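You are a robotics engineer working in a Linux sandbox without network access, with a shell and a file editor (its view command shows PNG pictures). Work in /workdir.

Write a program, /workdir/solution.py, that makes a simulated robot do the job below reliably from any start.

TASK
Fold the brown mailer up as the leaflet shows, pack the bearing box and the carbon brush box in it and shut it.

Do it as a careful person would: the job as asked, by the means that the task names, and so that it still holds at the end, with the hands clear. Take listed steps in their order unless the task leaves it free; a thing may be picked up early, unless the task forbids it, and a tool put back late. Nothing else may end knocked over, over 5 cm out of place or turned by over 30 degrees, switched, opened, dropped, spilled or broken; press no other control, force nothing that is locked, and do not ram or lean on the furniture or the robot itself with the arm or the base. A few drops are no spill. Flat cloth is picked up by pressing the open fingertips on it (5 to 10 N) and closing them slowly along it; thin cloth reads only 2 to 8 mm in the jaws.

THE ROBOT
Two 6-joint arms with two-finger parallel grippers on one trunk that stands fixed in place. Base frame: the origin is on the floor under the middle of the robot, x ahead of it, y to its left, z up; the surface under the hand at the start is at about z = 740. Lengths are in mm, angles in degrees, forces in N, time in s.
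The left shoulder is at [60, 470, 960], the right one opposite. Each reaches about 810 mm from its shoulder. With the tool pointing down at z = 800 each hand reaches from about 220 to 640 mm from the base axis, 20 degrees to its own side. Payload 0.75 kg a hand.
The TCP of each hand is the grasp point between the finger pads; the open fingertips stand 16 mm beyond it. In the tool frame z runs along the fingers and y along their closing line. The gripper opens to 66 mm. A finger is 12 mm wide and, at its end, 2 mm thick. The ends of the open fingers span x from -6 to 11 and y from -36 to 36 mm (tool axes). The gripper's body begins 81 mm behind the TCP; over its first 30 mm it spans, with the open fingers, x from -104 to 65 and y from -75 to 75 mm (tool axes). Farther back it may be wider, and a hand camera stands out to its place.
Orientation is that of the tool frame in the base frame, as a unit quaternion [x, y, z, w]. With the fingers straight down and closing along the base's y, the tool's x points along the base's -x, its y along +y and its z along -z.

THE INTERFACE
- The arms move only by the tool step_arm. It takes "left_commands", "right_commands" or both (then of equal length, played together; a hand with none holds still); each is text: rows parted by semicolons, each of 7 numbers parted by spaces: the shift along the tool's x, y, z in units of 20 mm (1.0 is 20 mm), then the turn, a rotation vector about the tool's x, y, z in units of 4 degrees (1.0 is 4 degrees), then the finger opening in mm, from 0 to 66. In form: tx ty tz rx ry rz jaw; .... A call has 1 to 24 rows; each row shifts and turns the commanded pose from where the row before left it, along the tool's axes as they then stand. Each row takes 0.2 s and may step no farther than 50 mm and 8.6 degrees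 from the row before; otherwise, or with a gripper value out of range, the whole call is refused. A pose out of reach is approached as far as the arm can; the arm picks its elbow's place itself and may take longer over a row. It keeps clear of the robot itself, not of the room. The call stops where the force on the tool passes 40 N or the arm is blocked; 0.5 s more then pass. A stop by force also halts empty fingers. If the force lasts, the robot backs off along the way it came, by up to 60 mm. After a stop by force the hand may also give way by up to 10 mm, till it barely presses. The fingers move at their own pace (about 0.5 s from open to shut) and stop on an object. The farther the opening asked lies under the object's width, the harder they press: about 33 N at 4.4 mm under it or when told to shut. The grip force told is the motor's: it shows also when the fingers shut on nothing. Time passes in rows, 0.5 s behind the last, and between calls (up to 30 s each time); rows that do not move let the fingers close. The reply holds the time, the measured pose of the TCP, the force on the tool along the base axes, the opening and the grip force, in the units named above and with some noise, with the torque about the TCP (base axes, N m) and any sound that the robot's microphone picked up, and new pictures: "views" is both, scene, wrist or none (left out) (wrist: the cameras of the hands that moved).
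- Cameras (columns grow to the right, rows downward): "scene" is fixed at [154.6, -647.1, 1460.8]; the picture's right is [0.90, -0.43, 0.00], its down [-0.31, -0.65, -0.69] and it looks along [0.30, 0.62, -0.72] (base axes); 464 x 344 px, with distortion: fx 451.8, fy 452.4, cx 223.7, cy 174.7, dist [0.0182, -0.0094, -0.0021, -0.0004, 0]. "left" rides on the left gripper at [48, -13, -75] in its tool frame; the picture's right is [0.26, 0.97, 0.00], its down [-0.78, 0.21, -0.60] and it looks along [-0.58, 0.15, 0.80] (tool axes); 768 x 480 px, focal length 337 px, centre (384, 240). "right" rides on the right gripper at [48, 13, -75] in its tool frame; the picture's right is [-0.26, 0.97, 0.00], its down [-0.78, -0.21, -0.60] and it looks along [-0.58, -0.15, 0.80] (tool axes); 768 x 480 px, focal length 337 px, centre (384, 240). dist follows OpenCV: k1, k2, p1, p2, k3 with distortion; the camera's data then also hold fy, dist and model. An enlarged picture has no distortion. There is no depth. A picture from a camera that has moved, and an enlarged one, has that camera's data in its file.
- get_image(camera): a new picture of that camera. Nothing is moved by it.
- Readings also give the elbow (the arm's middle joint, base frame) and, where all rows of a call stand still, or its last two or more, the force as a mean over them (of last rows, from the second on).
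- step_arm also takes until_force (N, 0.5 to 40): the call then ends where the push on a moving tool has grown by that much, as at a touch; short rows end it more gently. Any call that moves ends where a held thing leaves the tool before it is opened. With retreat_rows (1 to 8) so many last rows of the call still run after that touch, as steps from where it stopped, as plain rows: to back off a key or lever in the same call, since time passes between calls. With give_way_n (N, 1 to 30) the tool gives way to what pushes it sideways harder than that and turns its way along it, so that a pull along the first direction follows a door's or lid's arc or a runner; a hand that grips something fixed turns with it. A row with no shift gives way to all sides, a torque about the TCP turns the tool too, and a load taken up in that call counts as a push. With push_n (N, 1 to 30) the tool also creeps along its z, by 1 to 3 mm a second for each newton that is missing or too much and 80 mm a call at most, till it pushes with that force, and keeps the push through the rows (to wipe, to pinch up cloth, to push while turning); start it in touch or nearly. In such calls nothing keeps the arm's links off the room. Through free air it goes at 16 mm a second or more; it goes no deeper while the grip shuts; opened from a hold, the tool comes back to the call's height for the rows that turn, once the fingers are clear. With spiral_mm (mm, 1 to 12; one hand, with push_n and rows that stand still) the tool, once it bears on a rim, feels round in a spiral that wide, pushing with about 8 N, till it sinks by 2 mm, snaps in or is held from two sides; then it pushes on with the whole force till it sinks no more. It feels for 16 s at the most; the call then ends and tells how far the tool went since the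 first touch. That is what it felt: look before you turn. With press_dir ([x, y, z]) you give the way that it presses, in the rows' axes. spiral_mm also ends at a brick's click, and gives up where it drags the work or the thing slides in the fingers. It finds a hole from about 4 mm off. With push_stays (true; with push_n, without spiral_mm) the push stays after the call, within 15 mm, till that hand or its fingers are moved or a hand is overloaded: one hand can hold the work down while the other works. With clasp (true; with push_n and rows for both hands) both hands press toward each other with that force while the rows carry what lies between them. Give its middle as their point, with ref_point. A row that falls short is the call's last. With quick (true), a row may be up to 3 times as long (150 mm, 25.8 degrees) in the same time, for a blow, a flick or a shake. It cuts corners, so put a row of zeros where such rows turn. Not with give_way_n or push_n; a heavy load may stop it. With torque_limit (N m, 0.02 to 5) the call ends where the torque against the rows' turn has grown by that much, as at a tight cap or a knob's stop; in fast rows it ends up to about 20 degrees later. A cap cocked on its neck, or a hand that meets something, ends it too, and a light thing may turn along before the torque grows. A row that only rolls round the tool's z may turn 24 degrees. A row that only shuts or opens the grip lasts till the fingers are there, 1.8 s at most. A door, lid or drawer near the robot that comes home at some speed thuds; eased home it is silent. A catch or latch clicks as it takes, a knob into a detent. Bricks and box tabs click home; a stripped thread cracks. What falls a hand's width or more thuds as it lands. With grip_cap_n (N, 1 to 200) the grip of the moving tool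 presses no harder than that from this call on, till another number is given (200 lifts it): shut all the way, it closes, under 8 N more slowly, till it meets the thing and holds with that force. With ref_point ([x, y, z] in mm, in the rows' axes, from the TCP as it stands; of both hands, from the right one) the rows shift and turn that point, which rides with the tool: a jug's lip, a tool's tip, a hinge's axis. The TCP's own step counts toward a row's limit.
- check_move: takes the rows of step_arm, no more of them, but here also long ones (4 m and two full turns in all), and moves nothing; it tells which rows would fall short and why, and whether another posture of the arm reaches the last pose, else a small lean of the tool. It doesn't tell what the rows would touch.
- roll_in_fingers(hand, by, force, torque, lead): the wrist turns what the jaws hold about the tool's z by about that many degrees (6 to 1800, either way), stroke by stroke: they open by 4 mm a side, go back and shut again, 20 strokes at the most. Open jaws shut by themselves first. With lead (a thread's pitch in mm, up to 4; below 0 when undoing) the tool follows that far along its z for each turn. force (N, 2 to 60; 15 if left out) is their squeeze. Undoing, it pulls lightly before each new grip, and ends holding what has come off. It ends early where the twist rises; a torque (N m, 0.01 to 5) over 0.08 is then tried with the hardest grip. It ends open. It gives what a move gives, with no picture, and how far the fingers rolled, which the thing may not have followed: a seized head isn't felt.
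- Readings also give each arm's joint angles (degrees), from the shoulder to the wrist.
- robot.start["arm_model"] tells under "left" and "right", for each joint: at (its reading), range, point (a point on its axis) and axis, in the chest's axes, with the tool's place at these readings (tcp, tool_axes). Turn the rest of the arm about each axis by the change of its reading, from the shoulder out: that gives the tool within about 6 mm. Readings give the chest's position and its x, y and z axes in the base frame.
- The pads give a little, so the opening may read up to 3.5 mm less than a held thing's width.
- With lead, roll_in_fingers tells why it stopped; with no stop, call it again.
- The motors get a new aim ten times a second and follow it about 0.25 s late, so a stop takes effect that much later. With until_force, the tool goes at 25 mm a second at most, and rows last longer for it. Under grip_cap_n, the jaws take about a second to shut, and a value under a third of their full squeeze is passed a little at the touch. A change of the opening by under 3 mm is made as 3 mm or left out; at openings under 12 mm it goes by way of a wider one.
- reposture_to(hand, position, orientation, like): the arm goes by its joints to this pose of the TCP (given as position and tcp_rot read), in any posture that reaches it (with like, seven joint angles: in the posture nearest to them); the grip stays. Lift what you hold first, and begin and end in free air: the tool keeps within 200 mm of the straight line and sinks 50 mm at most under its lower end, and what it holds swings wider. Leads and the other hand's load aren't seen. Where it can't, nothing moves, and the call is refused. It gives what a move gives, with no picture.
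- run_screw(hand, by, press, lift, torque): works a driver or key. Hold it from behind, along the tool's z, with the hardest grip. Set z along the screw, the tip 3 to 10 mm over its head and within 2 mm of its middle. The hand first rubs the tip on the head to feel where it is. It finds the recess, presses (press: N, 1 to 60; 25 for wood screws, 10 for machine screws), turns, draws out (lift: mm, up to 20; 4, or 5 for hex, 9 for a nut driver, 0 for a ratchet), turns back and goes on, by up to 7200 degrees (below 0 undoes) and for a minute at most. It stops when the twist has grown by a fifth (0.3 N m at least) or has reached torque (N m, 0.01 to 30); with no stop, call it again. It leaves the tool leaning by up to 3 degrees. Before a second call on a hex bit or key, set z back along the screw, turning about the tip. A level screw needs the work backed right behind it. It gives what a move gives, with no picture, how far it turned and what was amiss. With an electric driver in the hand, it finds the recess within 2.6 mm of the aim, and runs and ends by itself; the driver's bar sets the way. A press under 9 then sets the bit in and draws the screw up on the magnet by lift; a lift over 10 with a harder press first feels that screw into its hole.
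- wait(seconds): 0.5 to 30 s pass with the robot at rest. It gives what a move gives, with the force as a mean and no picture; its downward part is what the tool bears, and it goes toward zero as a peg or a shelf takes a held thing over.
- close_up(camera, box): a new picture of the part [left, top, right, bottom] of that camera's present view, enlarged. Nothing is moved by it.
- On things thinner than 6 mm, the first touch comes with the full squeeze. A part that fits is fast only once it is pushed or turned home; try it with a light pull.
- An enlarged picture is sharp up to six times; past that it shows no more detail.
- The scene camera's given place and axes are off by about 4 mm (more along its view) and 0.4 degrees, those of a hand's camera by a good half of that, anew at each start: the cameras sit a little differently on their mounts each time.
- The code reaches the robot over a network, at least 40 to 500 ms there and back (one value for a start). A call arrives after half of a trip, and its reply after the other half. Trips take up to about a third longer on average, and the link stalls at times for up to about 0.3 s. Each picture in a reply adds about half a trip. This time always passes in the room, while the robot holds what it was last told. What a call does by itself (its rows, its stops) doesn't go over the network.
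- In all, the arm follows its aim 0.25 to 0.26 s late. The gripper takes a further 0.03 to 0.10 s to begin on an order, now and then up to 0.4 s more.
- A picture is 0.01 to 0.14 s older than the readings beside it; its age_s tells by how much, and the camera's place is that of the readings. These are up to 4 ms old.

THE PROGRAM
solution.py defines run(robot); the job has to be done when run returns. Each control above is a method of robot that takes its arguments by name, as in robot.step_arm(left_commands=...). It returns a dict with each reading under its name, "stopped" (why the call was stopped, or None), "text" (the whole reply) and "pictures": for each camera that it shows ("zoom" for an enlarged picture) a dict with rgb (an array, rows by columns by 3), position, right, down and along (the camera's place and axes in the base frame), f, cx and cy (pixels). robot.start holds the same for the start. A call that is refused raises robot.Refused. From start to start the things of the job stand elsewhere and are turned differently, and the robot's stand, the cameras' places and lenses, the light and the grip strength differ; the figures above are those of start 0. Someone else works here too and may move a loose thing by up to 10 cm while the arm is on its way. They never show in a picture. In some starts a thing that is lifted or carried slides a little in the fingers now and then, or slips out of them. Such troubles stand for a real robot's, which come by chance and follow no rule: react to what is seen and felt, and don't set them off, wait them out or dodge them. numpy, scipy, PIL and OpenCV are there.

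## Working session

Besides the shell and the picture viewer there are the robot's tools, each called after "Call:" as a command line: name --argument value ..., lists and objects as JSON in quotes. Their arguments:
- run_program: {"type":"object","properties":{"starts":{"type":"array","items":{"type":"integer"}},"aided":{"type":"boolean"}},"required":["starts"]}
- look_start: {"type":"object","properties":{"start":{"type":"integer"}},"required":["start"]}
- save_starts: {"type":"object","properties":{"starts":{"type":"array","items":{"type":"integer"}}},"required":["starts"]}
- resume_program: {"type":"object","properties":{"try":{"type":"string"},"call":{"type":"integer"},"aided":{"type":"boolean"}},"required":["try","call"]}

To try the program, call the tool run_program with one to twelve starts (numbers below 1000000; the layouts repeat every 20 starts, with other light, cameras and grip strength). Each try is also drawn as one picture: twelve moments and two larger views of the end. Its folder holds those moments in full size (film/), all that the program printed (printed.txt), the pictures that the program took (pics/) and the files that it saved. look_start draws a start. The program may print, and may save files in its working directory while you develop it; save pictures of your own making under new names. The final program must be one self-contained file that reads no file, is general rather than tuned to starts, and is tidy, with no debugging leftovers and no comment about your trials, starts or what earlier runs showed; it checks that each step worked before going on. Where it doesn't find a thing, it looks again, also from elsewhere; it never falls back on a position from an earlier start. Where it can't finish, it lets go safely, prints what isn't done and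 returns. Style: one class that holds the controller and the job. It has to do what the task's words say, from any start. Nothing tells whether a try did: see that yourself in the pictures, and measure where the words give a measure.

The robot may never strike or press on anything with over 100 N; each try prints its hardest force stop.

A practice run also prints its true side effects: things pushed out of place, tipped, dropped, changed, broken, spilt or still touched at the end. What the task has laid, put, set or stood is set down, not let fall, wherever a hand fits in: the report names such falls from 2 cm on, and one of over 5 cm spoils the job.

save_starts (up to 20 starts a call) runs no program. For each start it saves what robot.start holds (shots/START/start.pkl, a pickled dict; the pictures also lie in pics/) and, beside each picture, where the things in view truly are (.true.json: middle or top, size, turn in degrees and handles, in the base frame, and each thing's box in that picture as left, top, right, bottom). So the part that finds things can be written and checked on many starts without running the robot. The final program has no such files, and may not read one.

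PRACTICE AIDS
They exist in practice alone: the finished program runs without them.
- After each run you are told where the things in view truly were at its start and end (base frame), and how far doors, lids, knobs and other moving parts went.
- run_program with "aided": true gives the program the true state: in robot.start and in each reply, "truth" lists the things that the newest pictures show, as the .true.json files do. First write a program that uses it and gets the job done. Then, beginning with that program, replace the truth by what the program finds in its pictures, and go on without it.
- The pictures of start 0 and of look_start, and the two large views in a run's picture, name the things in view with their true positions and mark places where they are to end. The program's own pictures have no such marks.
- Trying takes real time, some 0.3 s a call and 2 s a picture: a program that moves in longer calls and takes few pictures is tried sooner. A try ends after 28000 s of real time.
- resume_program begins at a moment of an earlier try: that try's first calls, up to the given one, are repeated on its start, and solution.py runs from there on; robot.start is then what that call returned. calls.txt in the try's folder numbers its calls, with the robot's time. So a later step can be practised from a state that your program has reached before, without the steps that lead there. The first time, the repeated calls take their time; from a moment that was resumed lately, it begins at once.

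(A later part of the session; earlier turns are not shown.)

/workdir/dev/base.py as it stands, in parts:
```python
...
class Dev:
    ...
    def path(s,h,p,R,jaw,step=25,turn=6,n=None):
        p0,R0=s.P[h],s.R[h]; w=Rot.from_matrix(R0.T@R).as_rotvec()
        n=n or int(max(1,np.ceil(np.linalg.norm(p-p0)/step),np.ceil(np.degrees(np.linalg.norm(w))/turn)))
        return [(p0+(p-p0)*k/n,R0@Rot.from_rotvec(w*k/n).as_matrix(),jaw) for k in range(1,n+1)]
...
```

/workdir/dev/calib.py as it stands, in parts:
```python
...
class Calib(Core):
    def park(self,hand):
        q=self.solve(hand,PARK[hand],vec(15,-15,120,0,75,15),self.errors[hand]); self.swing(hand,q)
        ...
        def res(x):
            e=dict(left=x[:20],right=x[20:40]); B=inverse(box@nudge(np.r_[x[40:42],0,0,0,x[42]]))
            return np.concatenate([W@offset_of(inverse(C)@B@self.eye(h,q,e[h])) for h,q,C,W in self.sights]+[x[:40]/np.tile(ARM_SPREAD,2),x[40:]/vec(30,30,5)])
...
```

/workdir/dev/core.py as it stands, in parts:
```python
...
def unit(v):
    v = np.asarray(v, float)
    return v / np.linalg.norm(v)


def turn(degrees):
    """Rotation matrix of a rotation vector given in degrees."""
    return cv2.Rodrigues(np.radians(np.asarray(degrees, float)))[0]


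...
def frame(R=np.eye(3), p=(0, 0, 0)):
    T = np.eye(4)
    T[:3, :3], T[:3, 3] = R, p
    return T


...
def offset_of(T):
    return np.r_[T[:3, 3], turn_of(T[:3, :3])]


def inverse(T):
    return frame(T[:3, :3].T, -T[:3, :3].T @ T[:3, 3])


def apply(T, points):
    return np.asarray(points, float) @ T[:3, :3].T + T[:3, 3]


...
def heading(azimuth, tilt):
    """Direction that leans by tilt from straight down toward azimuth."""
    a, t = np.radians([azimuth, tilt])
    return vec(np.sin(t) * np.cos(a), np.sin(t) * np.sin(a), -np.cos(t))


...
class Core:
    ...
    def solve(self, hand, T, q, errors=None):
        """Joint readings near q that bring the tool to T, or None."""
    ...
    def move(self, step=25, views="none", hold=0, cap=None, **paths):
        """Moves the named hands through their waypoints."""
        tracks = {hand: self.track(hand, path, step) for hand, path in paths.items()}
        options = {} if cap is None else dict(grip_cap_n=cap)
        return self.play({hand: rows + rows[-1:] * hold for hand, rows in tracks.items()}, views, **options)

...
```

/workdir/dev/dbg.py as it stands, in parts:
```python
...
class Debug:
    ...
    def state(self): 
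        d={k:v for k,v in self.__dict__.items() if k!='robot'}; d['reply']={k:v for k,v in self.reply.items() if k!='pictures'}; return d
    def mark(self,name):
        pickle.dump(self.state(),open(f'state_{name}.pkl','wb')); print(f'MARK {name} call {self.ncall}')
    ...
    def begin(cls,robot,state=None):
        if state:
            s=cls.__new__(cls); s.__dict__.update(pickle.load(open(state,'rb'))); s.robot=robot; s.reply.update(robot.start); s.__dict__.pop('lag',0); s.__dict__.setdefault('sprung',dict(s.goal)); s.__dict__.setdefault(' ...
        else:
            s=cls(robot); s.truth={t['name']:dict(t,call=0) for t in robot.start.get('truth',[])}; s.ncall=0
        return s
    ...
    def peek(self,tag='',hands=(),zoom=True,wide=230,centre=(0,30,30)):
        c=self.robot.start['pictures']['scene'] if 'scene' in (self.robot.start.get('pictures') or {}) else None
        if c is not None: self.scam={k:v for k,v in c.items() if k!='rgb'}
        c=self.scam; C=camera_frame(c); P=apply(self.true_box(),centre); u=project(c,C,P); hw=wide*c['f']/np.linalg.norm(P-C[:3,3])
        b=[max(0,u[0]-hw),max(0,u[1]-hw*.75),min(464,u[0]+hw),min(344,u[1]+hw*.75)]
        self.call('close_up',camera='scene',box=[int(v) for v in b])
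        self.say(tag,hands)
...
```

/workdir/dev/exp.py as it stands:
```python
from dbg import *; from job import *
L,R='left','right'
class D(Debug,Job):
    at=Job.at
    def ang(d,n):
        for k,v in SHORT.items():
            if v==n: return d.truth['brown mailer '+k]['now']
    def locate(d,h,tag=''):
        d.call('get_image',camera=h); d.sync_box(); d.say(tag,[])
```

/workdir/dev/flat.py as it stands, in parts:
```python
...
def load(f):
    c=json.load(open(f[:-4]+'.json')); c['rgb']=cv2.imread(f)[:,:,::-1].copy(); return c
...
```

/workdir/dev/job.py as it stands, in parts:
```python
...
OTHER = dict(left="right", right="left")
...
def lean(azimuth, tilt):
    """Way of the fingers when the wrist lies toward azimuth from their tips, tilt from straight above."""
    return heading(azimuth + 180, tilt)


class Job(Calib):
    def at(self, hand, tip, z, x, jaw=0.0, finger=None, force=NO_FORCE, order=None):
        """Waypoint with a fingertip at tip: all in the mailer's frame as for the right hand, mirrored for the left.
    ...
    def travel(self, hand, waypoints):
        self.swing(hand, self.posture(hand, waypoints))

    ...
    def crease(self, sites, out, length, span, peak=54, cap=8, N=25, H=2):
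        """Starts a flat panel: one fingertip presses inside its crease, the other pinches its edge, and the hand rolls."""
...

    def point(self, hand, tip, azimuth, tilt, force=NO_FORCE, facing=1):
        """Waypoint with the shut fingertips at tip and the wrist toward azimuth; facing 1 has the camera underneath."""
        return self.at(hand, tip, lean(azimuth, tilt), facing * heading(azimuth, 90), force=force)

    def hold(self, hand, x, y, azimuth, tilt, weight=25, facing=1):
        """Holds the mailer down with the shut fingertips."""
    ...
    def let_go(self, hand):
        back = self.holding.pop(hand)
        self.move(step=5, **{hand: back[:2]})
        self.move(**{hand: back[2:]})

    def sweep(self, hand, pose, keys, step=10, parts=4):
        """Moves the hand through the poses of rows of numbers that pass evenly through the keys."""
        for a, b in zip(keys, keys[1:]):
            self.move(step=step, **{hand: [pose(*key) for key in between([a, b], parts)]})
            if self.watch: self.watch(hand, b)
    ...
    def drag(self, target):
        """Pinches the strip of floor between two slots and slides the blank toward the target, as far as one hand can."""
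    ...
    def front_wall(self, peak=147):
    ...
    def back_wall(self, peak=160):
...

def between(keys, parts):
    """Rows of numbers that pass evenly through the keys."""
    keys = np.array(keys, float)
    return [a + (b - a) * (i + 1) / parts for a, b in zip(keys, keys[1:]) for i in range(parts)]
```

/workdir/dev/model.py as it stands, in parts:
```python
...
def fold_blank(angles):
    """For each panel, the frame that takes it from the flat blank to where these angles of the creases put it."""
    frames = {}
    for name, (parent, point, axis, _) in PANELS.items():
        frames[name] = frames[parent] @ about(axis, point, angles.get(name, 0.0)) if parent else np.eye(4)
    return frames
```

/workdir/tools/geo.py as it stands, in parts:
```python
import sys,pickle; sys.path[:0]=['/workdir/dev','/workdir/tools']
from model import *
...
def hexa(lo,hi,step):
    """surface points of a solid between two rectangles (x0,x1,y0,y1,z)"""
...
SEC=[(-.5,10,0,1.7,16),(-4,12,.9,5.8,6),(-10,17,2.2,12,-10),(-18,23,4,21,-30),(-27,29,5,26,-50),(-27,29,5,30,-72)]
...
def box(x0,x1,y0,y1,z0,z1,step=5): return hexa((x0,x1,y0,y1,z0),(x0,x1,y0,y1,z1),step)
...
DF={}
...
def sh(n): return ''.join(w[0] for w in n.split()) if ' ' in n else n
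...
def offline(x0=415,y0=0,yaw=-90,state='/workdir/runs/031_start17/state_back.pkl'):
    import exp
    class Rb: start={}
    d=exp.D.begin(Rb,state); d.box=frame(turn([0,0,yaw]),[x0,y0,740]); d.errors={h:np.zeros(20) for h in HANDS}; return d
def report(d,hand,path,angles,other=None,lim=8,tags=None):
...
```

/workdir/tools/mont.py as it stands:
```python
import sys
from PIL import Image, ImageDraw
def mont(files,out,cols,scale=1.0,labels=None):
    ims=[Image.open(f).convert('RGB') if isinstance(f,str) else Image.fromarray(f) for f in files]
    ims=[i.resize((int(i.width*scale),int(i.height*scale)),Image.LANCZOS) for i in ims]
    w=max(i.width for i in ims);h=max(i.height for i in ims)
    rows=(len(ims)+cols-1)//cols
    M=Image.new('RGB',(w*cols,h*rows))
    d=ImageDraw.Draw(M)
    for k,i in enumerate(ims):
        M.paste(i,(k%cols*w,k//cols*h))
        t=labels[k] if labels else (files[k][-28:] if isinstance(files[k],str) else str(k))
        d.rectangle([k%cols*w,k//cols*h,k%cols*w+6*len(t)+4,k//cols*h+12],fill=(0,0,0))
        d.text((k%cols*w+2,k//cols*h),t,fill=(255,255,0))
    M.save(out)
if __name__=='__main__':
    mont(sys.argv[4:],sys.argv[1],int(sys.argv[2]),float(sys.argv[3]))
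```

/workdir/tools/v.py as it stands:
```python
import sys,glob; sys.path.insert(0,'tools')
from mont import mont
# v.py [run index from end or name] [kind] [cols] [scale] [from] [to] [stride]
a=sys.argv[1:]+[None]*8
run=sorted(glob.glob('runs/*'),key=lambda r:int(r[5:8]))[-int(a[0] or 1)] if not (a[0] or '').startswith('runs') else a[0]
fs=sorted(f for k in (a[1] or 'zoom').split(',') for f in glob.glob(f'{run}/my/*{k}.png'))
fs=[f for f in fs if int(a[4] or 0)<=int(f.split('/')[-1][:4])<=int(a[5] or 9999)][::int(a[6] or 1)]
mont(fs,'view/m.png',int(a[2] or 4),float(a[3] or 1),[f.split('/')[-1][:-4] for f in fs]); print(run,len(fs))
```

View /workdir/start0/pics/000_scene.png

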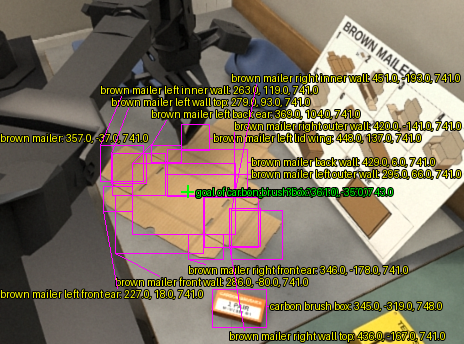

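```bash
cd /workdir; cat > solution.py <<'EOF'
import sys; sys.path.insert(0,'/workdir/dev')
from exp import *
def run(robot):
    d=D.begin(robot,'/workdir/runs/038_start17/state_cal.pkl')
    for _ in range(3):
        h=d.crease([(h,vec(x,108.3,0)) for h in HANDS for x in(102,-102)],EY,52,64,cap=12,N=27,H=4); d.locate(h,'back pre')
        if abs(d.ang('B'))>15: break
    d.park(h)
    goal=d.W@frame(turn([0,0,-78]),[390,np.clip(d.box[1,3],-15,15),740])
    for _ in range(2):
        h=d.drag(goal); d.locate(h,'dragged'); d.park(h); g=offset_of(inverse(d.box)@goal)
        if np.abs(g[:2]).max()<7 and abs(g[5])<4: break
    for h in HANDS: d.crease([(h,vec(207.4,0,0))],EX,56,64); d.locate(h,'side pre'); d.park(h)
    for _ in range(3):
        h=d.crease([(h,vec(60,-111.4,0)) for h in HANDS],-EY,55,64,cap=12,N=27,H=4); d.locate(h,'front pre')
        if abs(d.ang('F'))>15: break
    d.park(h); d.mark('pre')
EOF
```

```text
(no output)
```

Call:
resume_program --try "038_start17" --call 40 --aided true

```text
start 17: the program ran to its end; ended at 325 s after 168 calls; force stops 0; side effects: none; picture: runs/043_start17/film.png
truly, at the start (base frame, mm): brown mailer middle [345.0, 23.0, 741.0], turned -87.0 degrees; bearing box middle [443.0, 352.0, 749.0], turned 171.0 degrees; brown mailer inside top [349.0, 24.0, 743.0], turned -87.0 degrees; carbon brush box middle [431.0, -275.0, 748.0], turned 22.0 degrees; brown mailer right outer wall middle [352.0, -97.0, 741.0], turned to -0.0 degrees (shut 90.0, open 0.0); brown mailer right wall top middle [354.0, -128.0, 741.0], turned to 0.0 degrees (shut 90.0, open 0.0); brown mailer right inner wall middle [356.0, -159.0, 741.0], turned to 0.0 degrees (shut 90.0, open 0.0); brown mailer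 right front ear middle [269.0, -96.0, 741.0], turned to -0.0 degrees (shut 90.0, open 0.0); brown mailer right back ear middle [434.0, -86.0, 741.0], turned to 0.0 degrees (shut 90.0, open 0.0); brown mailer front wall middle [262.0, 19.0, 741.0], turned to 0.0 degrees (shut 90.0, open 0.0); brown mailer back wall middle [429.0, 28.0, 741.0], turned to -0.0 degrees (shut 90.0, open 0.0); brown mailer left inner wall middle [335.0, 205.0, 741.0], turned to 0.0 degrees (shut 90.0, open 0.0); brown mailer right lid wing middle [518.0, -69.0, 741.0], turned to 0.0 degrees (shut 90.0, open 0.0); brown mailer left wall top middle [337.0, 175.0, 741.0], turned to 0.0 degrees (shut 90.0, open 0.0); brown mailer left back ear middle [421.0, 143.0, 741.0], turned to 0.0 degrees (shut 90.0, open 0.0); brown mailer left outer wall middle [338.0, 144.0, 741.0], turned to -0.0 degrees (shut 90.0, open 0.0)
truly, at the end (base frame, mm): brown mailer middle [395.0, 10.0, 742.0], turned -77.0 degrees; bearing box middle [443.0, 352.0, 749.0], turned 171.0 degrees; carbon brush box middle [431.0, -275.0, 748.0], turned 22.0 degrees; black plug middle [310.0, -368.0, 770.0], turned -90.0 degrees; green plug middle [348.0, -368.0, 770.0], turned -90.0 degrees; brown plug middle [386.0, -368.0, 770.0], turned -90.0 degrees; blue plug middle [424.0, -368.0, 770.0], turned -90.0 degrees; folded work shorts middle [412.0, 587.0, 764.0], turned -89.0 degrees; brown mailer left inner wall middle [355.0, 186.0, 753.0], turned to 23.5 degrees (shut 90.0, open 0.0); folded work shorts middle [403.0, 582.0, 748.0], turned -91.0 degrees; brown mailer right inner wall middle [434.0, -165.0, 753.0], turned to 24.0 degrees (shut 90.0, open 0.0); brown mailer right front ear middle [343.0, -119.0,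 755.0], turned to -0.0 degrees (shut 90.0, open 0.0); brown mailer left outer wall middle [368.0, 128.0, 741.0], turned to -0.0 degrees (shut 90.0, open 0.0); brown mailer left front ear middle [293.0, 105.0, 755.0], turned to 0.8 degrees (shut 90.0, open 0.0); brown mailer right wall top middle [428.0, -138.0, 742.0], turned to 0.8 degrees (shut 90.0, open 0.0); brown mailer left lid wing middle [527.0, 145.0, 785.0], turned to -1.2 degrees (shut 90.0, open 0.0)
truly, parts that move: brown mailer right outer wall turns from 90 (shut) to 0 (open) degrees: -0 at the start, -3.5 to 0.7 on the way, -0 at the end; brown mailer right wall top turns from 90 (shut) to 0 (open) degrees: 0 at the start, 0 to 13.6 on the way, 0.8 at the end; brown mailer right inner wall turns from 90 (shut) to 0 (open) degrees: 0 at the start, 0 to 55 on the way, 24 at the end; brown mailer right front ear turns from 90 (shut) to 0 (open) degrees: -0 at the start, -0 to 0.1 on the way, -0 at the end; brown mailer right back ear turns from 90 (shut) to 0 (open) degrees: 0 at the start, -0.1 to 0 on the way, -0.1 at the end; brown mailer front wall turns from 90 (shut) to 0 (open) degrees: 0 at the start, 0 to 62.3 on the way, 31.5 at the end; brown mailer back wall turns from 90 (shut) to 0 (open) degrees: -0 at the start, -0 to 62.6 on the way, 23.8 at the end; brown mailer left inner wall turns from 90 (shut) to 0 (open) degrees: 0 at the start, 0 to 23.6 on the way, 23.5 at the end
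left 1 2:65/12/24 6:65/13/18 10:65/12/22 14:64/11/22 18:64/10/28 22:64/10/28 26:64/8/26 30:63/8/29 34:62/7/28 38:62/8/29 42:61/8/24 46:60/8/34 slip
61 back pre B13 lfe1 L-1 box[333, 24, 742]-85 
left 1 2:62/6/26 6:62/10/16 10:61/9/20 14:61/8/22 18:60/7/24 22:60/6/27 26:59/10/26 30:58/8/26 34:58/6/28 38:57/8/26 42:56/7/26 46:55/9/35 50:52/8/26 54:50/10/30
83 back pre B26 lbe1 lfe1 lw-1 box[324, 24, 742]-86 
drag ('left', 1, 1) 11
96 dragged B26 lbe1 lfe1 lw-1 box[389, 14, 742]-78 
left -1 2:62/5/20 6:62/8/22 10:62/8/22 14:62/8/25 18:62/8/25 22:61/7/26 26:61/6/26 30:60/8/26 34:60/7/25 38:60/6/25 42:59/7/24 46:58/7/26 50:58/7/26 54:57/6/26
122 side pre B23 lfe1 li24 lt1 L-1 box[387, 14, 742]-80 
right -1 2:63/8/19 6:63/8/22 10:63/8/24 14:63/8/24 18:62/8/26 22:62/8/24 26:62/8/27 30:62/7/25 34:61/7/25 38:61/8/25 42:60/8/27 46:59/7/26 50:58/6/25 54:58/7/25
148 side pre B24 L-1 ri24 rt1 box[386, 13, 742]-78 
left 1 2:60/4/20 6:60/10/26 10:60/10/25 14:60/10/25 18:60/9/27 22:60/9/26 26:59/8/28 30:59/8/27 34:58/6/27 38:50/0/24
170 front pre B24 F11 lfe1 li24 lt1 L-1 box[387, 13, 742]-78 
left 1 2:60/1/22
182 front pre B24 F11 lfe1 li24 lt1 L-1 box[387, 13, 741]-78 
left 1 2:62/4/27 6:61/10/24 10:61/10/27 14:60/9/24 18:60/8/27 22:60/7/28 26:59/6/27 30:59/10/28 34:58/9/27 38:58/7/28 42:57/9/28 46:56/11/28 50:54/9/27 54:52/12/27
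207 front pre B24 F32 lfe1 li24 L-2 rt1 box[395, 10, 742]-77 
MARK pre call 208
```

```bash
cd /workdir; tail -3 runs/043_start17/calls.txt | cut -c1-150
cat > solution.py <<'EOF'
import sys; sys.path.insert(0,'/workdir/dev')
from exp import *
def run(robot):
    d=D.begin(robot,'/workdir/runs/043_start17/state_pre.pkl')
    d.watch=lambda h,k: d.peek(str(k),[h])
    d.front_wall(); d.watch=None; d.locate(R,'front'); d.park(R); d.park(L); d.mark('front')
    d.watch=lambda h,k: d.peek(str(k),[h])
    d.back_wall(); d.watch=None; d.locate(L,'back'); d.park(R); d.park(L); d.peek('end'); d.mark('back')
EOF
```

```text
206 322.2 s step_arm
207 322.4 s get_image
208 325.3 s reposture_to
```

Call:
resume_program --try "043_start17" --call 208 --aided true

```text
start 17: the program crashed; ended at 341 s after 8 calls; force stops 0; side effects: mailer is still touched; picture: runs/044_start17/film.png
truly, at the start (base frame, mm): brown mailer middle [345.0, 23.0, 741.0], turned -87.0 degrees; bearing box middle [443.0, 352.0, 749.0], turned 171.0 degrees; brown mailer inside top [349.0, 24.0, 743.0], turned -87.0 degrees; carbon brush box middle [431.0, -275.0, 748.0], turned 22.0 degrees; brown mailer right outer wall middle [352.0, -97.0, 741.0], turned to -0.0 degrees (shut 90.0, open 0.0); brown mailer right wall top middle [354.0, -128.0, 741.0], turned to 0.0 degrees (shut 90.0, open 0.0); brown mailer right inner wall middle [356.0, -159.0, 741.0], turned to 0.0 degrees (shut 90.0, open 0.0); brown mailer right front ear middle [269.0, -96.0, 741.0], turned to -0.0 degrees (shut 90.0, open 0.0); brown mailer right back ear middle [434.0, -86.0, 741.0], turned to 0.0 degrees (shut 90.0, open 0.0); brown mailer front wall middle [262.0, 19.0, 741.0],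 turned to 0.0 degrees (shut 90.0, open 0.0); brown mailer back wall middle [429.0, 28.0, 741.0], turned to -0.0 degrees (shut 90.0, open 0.0); brown mailer left inner wall middle [335.0, 205.0, 741.0], turned to 0.0 degrees (shut 90.0, open 0.0); brown mailer right lid wing middle [518.0, -69.0, 741.0], turned to 0.0 degrees (shut 90.0, open 0.0); brown mailer left wall top middle [337.0, 175.0, 741.0], turned to 0.0 degrees (shut 90.0, open 0.0); brown mailer left back ear middle [421.0, 143.0, 741.0], turned to 0.0 degrees (shut 90.0, open 0.0); brown mailer left outer wall middle [338.0, 144.0, 741.0], turned to -0.0 degrees (shut 90.0, open 0.0)
truly, at the end (base frame, mm): brown mailer middle [394.0, 11.0, 741.0], turned -77.0 degrees; bearing box middle [443.0, 352.0, 749.0], turned 171.0 degrees; brown mailer inside top [398.0, 12.0, 743.0], turned -77.0 degrees; carbon brush box middle [431.0, -275.0, 748.0], turned 22.0 degrees; brown mailer right front ear middle [342.0, -118.0, 755.0], turned to -0.0 degrees (shut 90.0, open 0.0); brown mailer front wall middle [316.0, -6.0, 756.0], turned to 31.5 degrees (shut 90.0, open 0.0); brown mailer left outer wall middle [367.0, 129.0, 742.0], turned to 0.1 degrees (shut 90.0, open 0.0); brown mailer back wall middle [474.0, 29.0, 753.0], turned to 23.8 degrees (shut 90.0, open 0.0); brown mailer left back ear middle [447.0, 141.0, 752.0], turned to 0.4 degrees (shut 90.0, open 0.0); brown mailer left wall top middle [360.0, 159.0, 742.0], turned to 0.7 degrees (shut 90.0, open 0.0); brown mailer right outer wall middle [420.0, -107.0, 742.0], turned to 0.0 degrees (shut 90.0, open 0.0); brown mailer left front ear middle [292.0, 106.0, 755.0], turned to 0.8 degrees (shut 90.0, open 0.0); brown mailer right wall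 top middle [427.0, -137.0, 742.0], turned to 0.8 degrees (shut 90.0, open 0.0); brown mailer left inner wall middle [354.0, 187.0, 753.0], turned to 23.5 degrees (shut 90.0, open 0.0); brown mailer right inner wall middle [433.0, -164.0, 753.0], turned to 24.0 degrees (shut 90.0, open 0.0); brown mailer lid middle [548.0, 46.0, 785.0], turned to -1.5 degrees (shut 90.0, open 0.0)
truly, parts that move: brown mailer right outer wall turns from 90 (shut) to 0 (open) degrees: -0 at the start, -3.5 to 0.7 on the way, 0 at the end; brown mailer right wall top turns from 90 (shut) to 0 (open) degrees: 0 at the start, 0 to 13.6 on the way, 0.8 at the end; brown mailer right inner wall turns from 90 (shut) to 0 (open) degrees: 0 at the start, 0 to 55 on the way, 24 at the end; brown mailer right front ear turns from 90 (shut) to 0 (open) degrees: -0 at the start, -0 to 0.1 on the way, -0 at the end; brown mailer right back ear turns from 90 (shut) to 0 (open) degrees: 0 at the start, -0.1 to 0 on the way, -0.1 at the end; brown mailer front wall turns from 90 (shut) to 0 (open) degrees: 0 at the start, 0 to 62.3 on the way, 31.5 at the end; brown mailer back wall turns from 90 (shut) to 0 (open) degrees: -0 at the start, -0 to 62.6 on the way, 23.8 at the end; brown mailer left inner wall turns from 90 (shut) to 0 (open) degrees: 0 at the start, 0 to 53.9 on the way, 23.5 at the end
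Traceback (most recent call last):
  File "solution.py", line 6, in run
    d.front_wall(); d.watch=None; d.locate(R,'front'); d.park(R); d.park(L); d.mark('front')
    ~~~~~~~~~~~~^^
  File "/workdir/dev/job.py", line 202, in front_wall
    self.sweep("right", pose, keys, step=6)
    ~~~~~~~~~~^^^^^^^^^^^^^^^^^^^^^^^^^^^^^
  File "/workdir/dev/job.py", line 144, in sweep
    if self.watch: self.watch(hand, b)
                   ~~~~~~~~~~^^^^^^^^^
  File "solution.py", line 5, in <lambda>
    d.watch=lambda h,k: d.peek(str(k),[h])
                        ~~~~~~^^^^^^^^^^^^
  File "/workdir/dev/dbg.py", line 42, in peek
    c=self.scam; C=camera_frame(c); P=apply(self.true_box(),centre); u=project(c,C,P); hw=wide*c['f']/np.linalg.norm(P-C[:3,3])
      ^^^^^^^^^
AttributeError: 'D' object has no attribute 'scam'
```

```bash
cd /workdir; ls shots/17/pics; python - <<'EOF'
import re
s=open('dev/dbg.py').read()
s=s.replace("d={k:v for k,v in self.__dict__.items() if k!='robot'};","d={k:v for k,v in self.__dict__.items() if k!='robot' and not callable(v)};")
s=s.replace("        c=self.scam; C=","        if not hasattr(self,'scam'): import json; self.scam=json.load(open('/workdir/shots/17/pics/000_scene.json'))\n        c=self.scam; C=")
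s=s.replace("            s=cls(robot); s.truth","            s=cls(robot); s.scam={k:v for k,v in robot.start['pictures']['scene'].items() if k!='rgb'}; s.truth")
open('dev/dbg.py','w').write(s)
EOF
```

```text
000_left.json
000_left.png
000_left.true.json
000_right.json
000_right.png
000_right.true.json
000_scene.json
000_scene.png
000_scene.true.json
```

Call:
resume_program --try "043_start17" --call 208 --aided true

```text
start 17: the program ran to its end; ended at 445 s after 84 calls; force stops 0; side effects: none; picture: runs/045_start17/film.png
truly, at the start (base frame, mm): brown mailer middle [345.0, 23.0, 741.0], turned -87.0 degrees; bearing box middle [443.0, 352.0, 749.0], turned 171.0 degrees; brown mailer inside top [349.0, 24.0, 743.0], turned -87.0 degrees; carbon brush box middle [431.0, -275.0, 748.0], turned 22.0 degrees; brown mailer right outer wall middle [352.0, -97.0, 741.0], turned to -0.0 degrees (shut 90.0, open 0.0); brown mailer right wall top middle [354.0, -128.0, 741.0], turned to 0.0 degrees (shut 90.0, open 0.0); brown mailer right inner wall middle [356.0, -159.0, 741.0], turned to 0.0 degrees (shut 90.0, open 0.0); brown mailer right front ear middle [269.0, -96.0, 741.0], turned to -0.0 degrees (shut 90.0, open 0.0); brown mailer right back ear middle [434.0, -86.0, 741.0], turned to 0.0 degrees (shut 90.0, open 0.0); brown mailer front wall middle [262.0, 19.0, 741.0], turned to 0.0 degrees (shut 90.0, open 0.0); brown mailer back wall middle [429.0, 28.0, 741.0], turned to -0.0 degrees (shut 90.0, open 0.0); brown mailer left inner wall middle [335.0, 205.0, 741.0], turned to 0.0 degrees (shut 90.0, open 0.0); brown mailer right lid wing middle [518.0, -69.0, 741.0], turned to 0.0 degrees (shut 90.0, open 0.0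); brown mailer left wall top middle [337.0, 175.0, 741.0], turned to 0.0 degrees (shut 90.0, open 0.0); brown mailer left back ear middle [421.0, 143.0, 741.0], turned to 0.0 degrees (shut 90.0, open 0.0); brown mailer left outer wall middle [338.0, 144.0, 741.0], turned to -0.0 degrees (shut 90.0, open 0.0)
truly, at the end (base frame, mm): brown mailer middle [383.0, 5.0, 741.0], turned -72.0 degrees; bearing box middle [443.0, 352.0, 749.0], turned 171.0 degrees; carbon brush box middle [431.0, -275.0, 748.0], turned 22.0 degrees; black plug middle [310.0, -368.0, 770.0], turned -90.0 degrees; green plug middle [348.0, -368.0, 770.0], turned -90.0 degrees; brown plug middle [386.0, -368.0, 770.0], turned -90.0 degrees; blue plug middle [424.0, -368.0, 770.0], turned -90.0 degrees; folded work shorts middle [412.0, 587.0, 764.0], turned -89.0 degrees; brown mailer left inner wall middle [326.0, 176.0, 753.0], turned to 23.5 degrees (shut 90.0, open 0.0); folded work shorts middle [403.0, 582.0, 748.0], turned -91.0 degrees; brown mailer left lid wing middle [426.0, 127.0, 850.0], turned to 1.5 degrees (shut 90.0, open 0.0); brown mailer left wall top middle [335.0, 150.0, 742.0], turned to 0.6 degrees (shut 90.0, open 0.0); brown mailer right inner wall middle [439.0, -165.0, 753.0], turned to 23.9 degrees (shut 90.0, open 0.0); brown mailer right front ear middle [356.0, -124.0, 766.0], turned to -5.1 degrees (shut 90.0, open 0.0); brown mailer left back ear middle [406.0, 134.0, 767.0], turned to -1.0 degrees (shut 90.0, open 0.0); brown mailer left outer wall middle [345.0, 120.0, 741.0], turned to -0.0 degrees (shut 90.0, open 0.0)
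truly, parts that move: brown mailer right outer wall turns from 90 (shut) to 0 (open) degrees: -0 at the start, -0.1 to 2.3 on the way, -0 at the end; brown mailer right wall top turns from 90 (shut) to 0 (open) degrees: 0 at the start, 0 to 1.4 on the way, 1.2 at the end; brown mailer right inner wall turns from 90 (shut) to 0 (open) degrees: 0 at the start, 0 to 24 on the way, 23.9 at the end; brown mailer right front ear turns from 90 (shut) to 0 (open) degrees: -0 at the start, -16.1 to -0 on the way, -5.1 at the end; brown mailer right back ear turns from 90 (shut) to 0 (open) degrees: 0 at the start, -6.4 to 0 on the way, -1 at the end; brown mailer front wall turns from 90 (shut) to 0 (open) degrees: 0 at the start, 0 to 142.8 on the way, 73.9 at the end; brown mailer back wall turns from 90 (shut) to 0 (open) degrees: -0 at the start, -0 to 139.4 on the way, 77.1 at the end; brown mailer left inner wall turns from 90 (shut) to 0 (open) degrees: 0 at the start, 0 to 23.5 on the way, 23.5 at the end
]-76  r:(60.8,-41.9,43.5) F(-4,2,-3)
231 (70, 46, 60, 22, 30, 0) B24 F74 lfe-5 li24 L-1 rfe-5 ri24 rt1 box[395, 12, 741]-76  r:(59.9,-73.9,43.7) F(-5,3,-2)
233 (75, 110, 60, 15, 30, 0) B24 F74 lfe-5 li24 lw-1 L-1 rfe-5 rt1 box[395, 12, 741]-76  r:(60.4,-86.9,106.5) F(-0,1,-2)
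236 front B24 F74 lfe-5 li24 lw-1 L-1 rfe-5 rt1 box[394, 12, 742]-76 
MARK front call 238
247 (6, 115, 119, 10, 50) B24 F74 lw-1 L-1 rfe-5 ri24 rt1 box[394, 12, 741]-76  l:(-117.9,171.3,10.6) F(-2,-3,2)
249 (20, 115, 116, 18, 62) B27 F74 lw1 L-1 rfe-5 ri24 rt1 box[394, 12, 741]-76  l:(-116.0,166.5,37.6) F(-2,-4,2)
251 (35, 112, 100, 28, 76) B40 F74 lw4 L2 rfe-5 ri24 rt1 box[394, 11, 741]-77  l:(-100.6,151.8,62.8) F(-4,-4,2)
253 (55, 105, 70, 30, 80) B56 F74 lw8 L5 rfe-5 ri24 rt1 box[394, 11, 741]-77  l:(-71.0,121.1,85.2) F(3,6,-4)
255 (75, 80, 45, 30, 76) B73 F74 lw4 L6 rfe-5 ri24 rt1 box[394, 11, 741]-77  l:(-45.8,85.0,79.7) F(2,6,-3)
257 (88, 60, 40, 30, 70) B83 F74 lw2 L6 rfe-5 rt1 box[394, 11, 741]-77  l:(-40.3,67.2,64.7) F(3,5,-2)
259 (60, 70, 50, 30, 74) B66 F74 lw2 L4 rfe-5 ri24 rt1 box[394, 11, 741]-77  l:(-50.2,95.9,60.7) F(-2,-4,2)
261 (33, 75, 60, 28, 74) B50 F74 lw2 L2 rfe-5 ri24 rt1 box[394, 11, 741]-77  l:(-59.7,122.3,40.4) F(-2,-4,2)
269 (75, 75, 50, 30, 70, 2, 0) B70 F74 lw3 L3 rbe-2 rfe-5 ri24 ro2 rt1 box[385, 8, 745]-73 tilt2  l:(-48.9,76.8,72.0) F(1,6,-3)
271 (100, 72, 40, 30, 60, 4, 1) B93 lw1 L4 rbe-2 rfe-5 ri24 ro1 rt1 box[385, 8, 743]-73 tilt1  l:(-38.8,43.1,71.0) F(1,6,-3)
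273 (122, 66, 30, 22, 48, 4, 3) B116 F74 lw2 L2 rbe-1 rfe-5 ri24 rt1 box[383, 5, 742]-72  l:(-30.4,18.1,54.9) F(2,5,1)
275 (140, 52, 30, 10, 38, 4, 6) B135 F74 lbe-1 lw2 L1 rbe-1 rfe-5 ri24 rt1 box[383, 5, 741]-72  l:(-30.6,13.2,34.2) F(3,6,2)
277 (152, 48, 35, 0, 30, 2, 7) B137 F74 lbe-3 lw1 L1 rbe-3 rfe-5 ri24 rt1 box[383, 5, 741]-72  l:(-35.4,17.6,27.9) F(-3,1,7)
279 (160, 47, 35, 0, 30, 1, 7) B139 F74 lbe-6 lw1 L1 rbe-6 rfe-5 ri24 rt1 box[383, 5, 741]-72  l:(-34.6,18.5,25.4) F(-1,5,11)
281 (140, 50, 45, 10, 35, 0, 4) B127 lbe-1 lw2 L1 rbe-1 rfe-5 ri24 rt1 box[383, 5, 741]-72  l:(-47.2,21.1,31.7) F(3,3,-2)
283 (110, 55, 55, 25, 52, 0, 0) B93 lbe-1 lw2 L2 rbe-1 rfe-5 ri24 rt1 box[383, 5, 742]-72  l:(-54.3,42.1,55.4) F(-2,-3,2)
285 (70, 60, 60, 30, 66, 0, 0) B77 F74 lbe-1 lw2 L1 rbe-1 rfe-5 ri24 rt1 box[383, 5, 742]-72  l:(-58.8,81.2,57.9) F(-2,-4,1)
289 back lbe-1 li24 lw2 L1 rbe-1 rfe-5 ri24 rt1 box[383, 5, 741]-72 
292 end lbe-1 li24 lw2 rfe-5 ri24 box[383, 5, 741]-72 
MARK back call 292
```

```bash
cd /workdir; head -12 runs/045_start17/printed.txt; python tools/v.py 1 zoom 5 0.5 0 9999 2
```

```text
217 (2, 47, 60, 25, 66, 0) B24 F32 lfe1 li24 lt1 L-2 ri24 rt1 box[394, 11, 741]-77  r:(59.2,-102.6,2.0) F(2,-2,1)
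219 (22, 45, 60, 28, 66, 3) B24 F34 lfe1 li24 lt1 L-2 ri24 rt1 box[394, 11, 741]-77  r:(58.9,-96.5,20.4) F(-3,3,-4)
221 (45, 44, 60, 28, 60, 4) B24 F54 lfe1 li24 lw-1 lt1 L-2 ri24 rt1 box[394, 11, 741]-77  r:(59.3,-85.8,33.0) F(-1,1,-5)
223 (90, 42, 60, 20, 40, 5) B24 F92 lfe1 li24 L-2 ri24 rt1 box[394, 12, 741]-77  r:(60.0,-57.1,44.5) F(3,-8,1)
225 (120, 44, 60, 15, 30, 6) B24 F121 lfe1 li24 lt1 ri24 rt1 box[394, 12, 741]-77  r:(60.2,-36.4,39.6) F(2,-7,1)
227 (147, 46, 60, 10, 20, 8) B24 F143 lfe-16 li24 L-1 rfe-16 ri24 rt1 box[395, 12, 741]-76  r:(60.8,-21.0,30.2) F(7,-14,11)
229 (110, 44, 60, 18, 30, 2) B24 F110 lfe-5 li24 L-1 rfe-5 ri24 rt1 box[395, 12, 741]-76  r:(60.8,-41.9,43.5) F(-4,2,-3)
231 (70, 46, 60, 22, 30, 0) B24 F74 lfe-5 li24 L-1 rfe-5 ri24 rt1 box[395, 12, 741]-76  r:(59.9,-73.9,43.7) F(-5,3,-2)
233 (75, 110, 60, 15, 30, 0) B24 F74 lfe-5 li24 lw-1 L-1 rfe-5 rt1 box[395, 12, 741]-76  r:(60.4,-86.9,106.5) F(-0,1,-2)
236 front B24 F74 lfe-5 li24 lw-1 L-1 rfe-5 rt1 box[394, 12, 742]-76 
MARK front call 238
247 (6, 115, 119, 10, 50) B24 F74 lw-1 L-1 rfe-5 ri24 rt1 box[394, 12, 741]-76  l:(-117.9,171.3,10.6) F(-2,-3,2)
runs/045_start17 14
```

View /workdir/view/m.png

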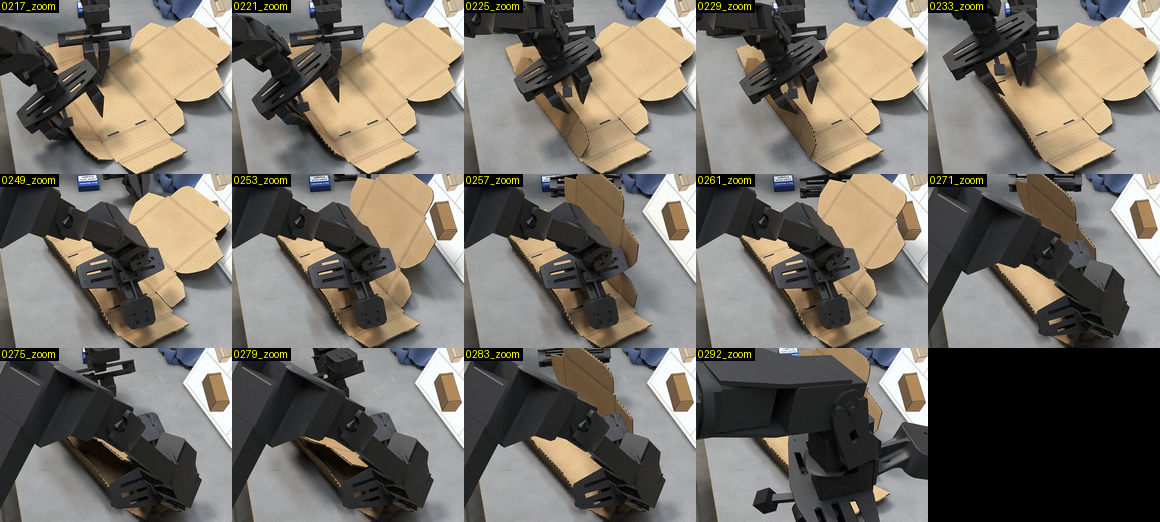

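```bash
cd /workdir
python - <<'EOF'
s=open('dev/job.py').read()
s=s.replace('''

def between(keys''','''
    def ear_pose(self, hand, wall):
        def pose(angle, azimuth, up=0):
            s = 1 if wall == "back" else -1
            F = fold_blank({wall: self.angles[wall], f"right {wall} ear": angle})[f"right {wall} ear"]
            return self.point(hand, apply(F, [128, 85 * s, -4]) + up * EZ, azimuth, 45)
        return pose

    def ears(self, hand, peak=145):
        self.hold(OTHER[hand], 122, -8, -8, 49, 22)
        for wall, turned in ("front", 20), ("back", -30):
            pose = self.ear_pose(hand, wall)
            keys = [(-25, 0, 0), (45, 0, 0), (90, turned / 2, 0), (peak, turned, 0)]
            above = [self.point(hand, vec(190, 85 * np.sign(-turned), 85), 0, 45), pose(*keys[0])]
            if wall == "front":
                self.travel(hand, above + [pose(*key) for key in keys])
            self.move(step=15, **{hand: above})
            self.sweep(hand, pose, keys)
            self.sweep(hand, pose, [keys[-1], (90, turned / 2, 0), (65, 0, 5)])
            self.move(**{hand: [self.point(hand, vec(170, 0, 85), 0, 45)]})
        self.let_go(OTHER[hand])

    def side_pose(self, hand):
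        def pose(finger, outer, fold, r, tilt, jaw, gap=1.0, fx=0, fz=0):
            F = fold_blank({"right outer": outer, "right top": max(0, fold - 24) / 2 + max(0, fold - 130) / 4,
                            "right inner": fold - max(0, fold - 24) / 2 - max(0, fold - 130) / 4})["right inner"]
            return self.at(hand, apply(F, [155.1 + r, -6, -gap]), lean(0, tilt), EY, jaw, finger * EX, vec(fx, 0, fz))
        return pose


def between(keys''')
open('dev/job.py','w').write(s)
EOF
cat > /tmp/t.py <<'EOF'
import sys; sys.path.insert(0,"/workdir/tools")
from geo import *
d=offline(385,5,-76); d.angles=dict(front=75,back=77)
base={'front':75,'back':77,'right inner':24,'left inner':24}
for h in HANDS:
    o='left' if h=='right' else 'right'
    H=d.point(o,vec(122,-8,6),-8,49)
    for wall,t in(('front',20),('back',-30)):
        p=d.ear_pose(h,wall); keys=[(-25,0),(0,0),(45,0),(90,t/2),(120,t*.8),(145,t)]
        print(h,wall); report(d,h,[p(*k) for k in keys],[{**base,f'{h} {wall} ear':max(0,k[0]),**({f'{h} front ear':80} if wall=='back' else {})} for k in keys],H,tags=keys)
EOF
python /tmp/t.py
```

```text
left front
(-25, 0) q[  51   26  135  142   28 -163] R295 hands236 rail-stand:-15 fing-lfe:5
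(0, 0) q[  48   25  134  136   28 -160] R296 hands240 rail-stand:-3 tip-lfe:-1 fing-lfe:-1
(45, 0) q[  44   26  130  125   27 -152] R315 hands233 tip-lfe:-1 fing-lfe:-1
(90, 10.0) q[  41   29  120   98   30 -134] R359 hands206 tip-lfe:-0 fing-lfe:4
(120, 16.0) q[  41   32  114   87   33 -128] R385 hands185 tip-lfe:0 fing-lfe:5
(145, 20) q[  43   34  110   83   35 -125] R399 hands169 tip-lfe:1 fing-lfe:4
left back
the left hand can't reach its work
(-25, 0)  hands245 fing-lbe:6
(0, 0)  hands248 tip-lbe:-1 fing-lbe:-1
(45, 0)  hands238 tip-lbe:-1 fing-lbe:-1
(90, -15.0)  hands207 tip-lbe:-0 fing-lbe:3
(120, -24.0)  hands186 tip-lbe:0 fing-lbe:6
(145, -30)  hands172 tip-lbe:1 rail-lw:3 fing-lbe:5
right front
(-25, 0) q[  32   33  117   76   44 -137] R367 hands236 fing-rfe:5
(0, 0) q[  30   34  114   73   45 -134] R379 hands240 tip-rfe:-1 fing-rfe:-1
(45, 0) q[  30   35  107   68   47 -127] R408 hands233 tip-rfe:-1 fing-rfe:-1
(90, 10.0) q[  32   41   95   59   55 -122] R453 hands206 tip-rfe:-0 fing-rfe:4
(120, 16.0) q[  34   43   89   55   59 -121] R472 hands185 tip-rfe:0 fing-rfe:5
(145, 20) q[  36   45   87   54   61 -121] R479 hands169 tip-rfe:1 fing-rfe:4
right back
(-25, 0) q[  26   54   70   54   59 -109] R528 hands245 fing-rbe:6
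(0, 0) q[  26   51   76   55   57 -111] R512 hands248 tip-rbe:-1 fing-rbe:-1
(45, 0) q[  27   46   85   58   54 -115] R487 hands238 tip-rbe:-1 fing-rbe:-1
(90, -15.0) q[  33   40   98   72   38 -114] R448 hands207 tip-rbe:-0 fing-rbe:3
(120, -24.0) q[  37   39  100   80   29 -112] R441 hands186 tip-rbe:0 fing-rbe:6
(145, -30) q[  40   39   99   84   23 -109] R446 hands172 tip-rbe:1 rail-rw:3 fing-rbe:5
```

```bash
cd /workdir; cat >> tools/geo.py <<'EOF'

# ---- fast scoring
CO=dict(rail=box(-30,30,-75,75,-72,-103,12),cam=box(38,65,-28,28,-68,-98,11),d405=np.r_[box(-118,-60,-21,21,-93,-140,12),box(-60,-30,-15,15,-90,-125,12)],wrist=box(-35,35,-38,38,-103,-215,16))
COB=np.concatenate(list(CO.values())); COF=np.concatenate([hexa(a,b,7) for a,b in zip(SEC[2:],SEC[3:])])
def room(T,jaw,angles,skip=(),fingers=True):
    """least clearance of the body (and upper fingers) from the panels and the table; T in box frame"""
    P=COB
    if fingers: o=vec(0,jaw/2,0); P=np.r_[COB,COF+o,(COF+o)*[1,-1,1]]
    W=apply(T,P); best=W[:,2].min(); who='table'
    for n,G in fold_blank(angles).items():
        if n=='floor': continue
        q=apply(inverse(G),W[:len(COB)] if n in skip else W); u=np.clip(np.round(q[:,:2]*2+700).astype(int),0,1399)
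        v=np.hypot(DF[n][u[:,1],u[:,0]],q[:,2]-1.5).min()-1.5
        if v<best: best,who=v,sh(n)
    return best,who
def comfort(d,hand,T):
    """margins in mm-like units: reach, stand, wrist singularity"""
    w=apply(T,[0,0,-184]); S=d.model[hand]['points'][0]; r=np.hypot(*(w-S)[:2]); body=apply(T,COB)
    stand=np.maximum(body[:,0]-178,body[:,2]-833).min()-16
    q=None
    for roll,spin in((0,0),(60,-120),(-60,120),(80,0),(-80,0),(0,130),(0,-130)):
        q=d.solve(hand,T,vec(45,25,100,roll,60,spin))
        if q is not None: break
    return dict(reach=(560-r)/2,stand=stand,sing=-50 if q is None else abs(q[4])-8)
def elbow_dir(d,hand,T):
    w=apply(T,[0,0,-184]); P=d.model[hand]['points']; S=P[1]; a=np.linalg.norm(P[2]-P[1]); b=np.linalg.norm(P[4]-P[2]); v=w-S; L=np.linalg.norm(v)
    if L>a+b-1: return unit(v)
    u=v/L; up=unit(EZ-u*u[2]); x=(a*a-b*b+L*L)/(2*L); return unit(w-(S+u*x+up*np.sqrt(max(0,a*a-x*x))))
def quick(d,hand,T):
    w=apply(T,[0,0,-184]); S=d.model[hand]['points'][0]; r=np.hypot(*(w-S)[:2]); body=apply(T,COB)
    return dict(reach=(570-r)/2,stand=np.maximum(body[:,0]-178,body[:,2]-833).min()-16,sing=np.degrees(np.arccos(np.clip(elbow_dir(d,hand,T)@T[:3,2],-1,1)))-8)
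def score(d,hand,make,angles,poses,skip=(),other=None):
    """make() -> waypoint for d.box ; returns (margin, what)"""
    best=(99,'')
    for k,(x,y,yaw) in enumerate(poses):
        d.box=frame(turn([0,0,yaw]),[x,y,740]); T,jaw,_=make()
        if k==0: best=min(best,room(inverse(d.box)@T,jaw,angles,skip))
        best=min(best,min((v,n) for n,v in quick(d,hand,T).items()))
    return best
EOF
python - <<'EOF'
s=open('/workdir/dev/job.py').read()
s=s.replace('''    def point(self, hand, tip, azimuth, tilt, force=NO_FORCE, facing=1):
        """Waypoint with the shut fingertips at tip and the wrist toward azimuth; facing 1 has the camera underneath."""
        return self.at(hand, tip, lean(azimuth, tilt), facing * heading(azimuth, 90), force=force)
''','''    def point(self, hand, tip, azimuth, tilt, force=NO_FORCE, facing=1, roll=0):
        """Waypoint with the shut fingertips at tip and the wrist toward azimuth; facing 1 has the camera underneath."""
        z = lean(azimuth, tilt)
        return self.at(hand, tip, z, turn(-z * roll) @ heading(azimuth, 90) * facing, force=force)
''')
open('/workdir/dev/job.py','w').write(s)
EOF
cat > /tmp/t.py <<'EOF'
import sys; sys.path.insert(0,"/workdir/tools")
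from geo import *
import itertools,time
d=offline(385,5,-76)
base={'front':75,'back':77,'right inner':24,'left inner':24}
poses=[(380,-15,-74),(395,20,-82),(380,20,-74),(395,-15,-82)]
t0=time.time()
for h in HANDS:
  for wall in('front','back'):
    s=1 if wall=='back' else -1; res=[]
    tips=[(a,apply(fold_blank({wall:base[wall],f'right {wall} ear':a})[f'right {wall} ear'],[130,85*s,-4])) for a in(-15,145)]
    for az,tilt,roll in itertools.product(range(-90,91,20),(10,25,40,55),range(-180,180,30)):
        sc=[score(d,h,lambda:d.point(h,p,az,tilt,roll=roll),{**base,f'{h} {wall} ear':max(a,0)},poses,skip=[f'{h} {wall} ear']) for a,p in tips]
        res.append((min(sc)[0],az,tilt,roll,[(round(v),n) for v,n in sc]))
    res.sort(reverse=True); print(h,wall,time.time()-t0)
    for r in res[:7]: print('  ',r[1:])
EOF
python /tmp/t.py
```

```text
left front 1.7317345142364502
   (50, 25, 30, [(30, 'sing'), (22, 'lid')])
   (70, 10, 30, [(21, 'front'), (22, 'front')])
   (30, 10, 60, [(23, 'stand'), (20, 'front')])
   (50, 10, 60, [(21, 'front'), (20, 'front')])
   (50, 25, 60, [(26, 'stand'), (19, 'lw')])
   (50, 10, 30, [(19, 'stand'), (20, 'front')])
   (90, 10, 0, [(20, 'front'), (19, 'reach')])
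left back 3.387772798538208
   (-70, 40, 30, [(12, 'lw'), (10, 'lfe')])
   (-10, 55, -90, [(15, 'table'), (9, 'li')])
   (-70, 40, -180, [(14, 'lw'), (9, 'stand')])
   (-30, 55, 120, [(9, 'li'), (9, 'li')])
   (-30, 55, -60, [(8, 'li'), (12, 'li')])
   (-70, 40, -150, [(12, 'lw'), (8, 'front')])
   (-10, 55, -30, [(16, 'li'), (6, 'lw')])
right front 5.063652753829956
   (30, 10, -30, [(24, 'front'), (23, 'front')])
   (30, 10, 150, [(28, 'front'), (23, 'front')])
   (30, 25, 60, [(34, 'front'), (22, 'front')])
   (30, 40, 60, [(31, 'ri'), (22, 'rw')])
   (50, 10, 150, [(22, 'front'), (22, 'reach')])
   (50, 10, 120, [(26, 'front'), (22, 'front')])
   (10, 25, 0, [(27, 'sing'), (22, 'front')])
right back 6.77780556678772
   (-10, 55, -90, [(15, 'table'), (9, 'ri')])
   (-30, 55, 120, [(9, 'ri'), (9, 'ri')])
   (-30, 40, 120, [(15, 'sing'), (8, 'sing')])
   (-30, 55, -60, [(8, 'ri'), (12, 'ri')])
   (-30, 40, -60, [(10, 'rw'), (8, 'rw')])
   (-10, 55, -30, [(16, 'ri'), (6, 'rw')])
   (-30, 40, 150, [(6, 'rw'), (9, 'sing')])
```

```bash
cd /workdir; cat >> tools/geo.py <<'EOF'
def climb(f,x,spread,n=500,seed=0):
    """f(x)-> list of (margin,name); maximises a soft minimum"""
    rng=np.random.default_rng(seed); x=np.array(x,float); spread=np.array(spread,float)
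    def val(x):
        s=f(x); v=np.array([a for a,_ in s]); return -3*np.log(np.exp(-v/3).sum()),s
    b,s=val(x)
    for i in range(n):
        y=x+spread*rng.normal(size=len(x))*(rng.random(len(x))<.5)*rng.choice([1,.4,.15]); v,t=val(y)
        if v>b: x,b,s=y,v,t
    return x.round().astype(int).tolist(),[(round(v),n) for v,n in s]
POSES=[(380,-15,-74),(395,20,-82),(380,20,-74),(395,-15,-82)]
EOF
cat > /tmp/t.py <<'EOF'
import sys; sys.path.insert(0,"/workdir/tools")
from geo import *
d=offline(385,5,-76)
base={'front':75,'back':80,'right inner':24,'left inner':24,'lid':2}
for wall,starts in(('front',[(50,25,30)]),('back',[(-10,55,-90),(-70,40,30),(-30,45,-60),(-10,55,-30)])):
    s=1 if wall=='back' else -1
    def f(x):
        out=[]
        for a in(-20,30,90,145):
            p=apply(fold_blank({wall:base[wall],f'right {wall} ear':a})[f'right {wall} ear'],[130,87*s,-4]); az,tilt,roll=x[:3]+(x[3:]-x[:3])*(a+20)/165
            out.append(min(score(d,h,lambda:d.point(h,p,az,tilt,roll=roll),{**base,f'{h} {wall} ear':max(a,0),**({f'{h} front ear':80} if wall=='back' else {})},POSES,skip=[f'{h} {wall} ear']) for h in HANDS))
        return out
    for x in starts: print(wall,climb(f,x*2,[15,8,20]*2,400))
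EOF
python /tmp/t.py
```

```text
front ([41, 13, 49, 48, 11, 46], [(26, 'front'), (30, 'sing'), (26, 'rw'), (23, 'front')])
back ([-3, 44, -124, -16, 53, -85], [(18, 'sing'), (18, 'sing'), (14, 'li'), (16, 'sing')])
back ([-87, 47, 23, -104, 36, 21], [(7, 'lfe'), (12, 'lfe'), (8, 'lfe'), (10, 'tuck')])
back ([-4, 50, -29, -25, 55, -44], [(20, 'lw'), (23, 'sing'), (17, 'li'), (14, 'lw')])
back ([-5, 51, -16, -28, 54, -51], [(23, 'li'), (23, 'sing'), (18, 'lfe'), (14, 'lfe')])
```

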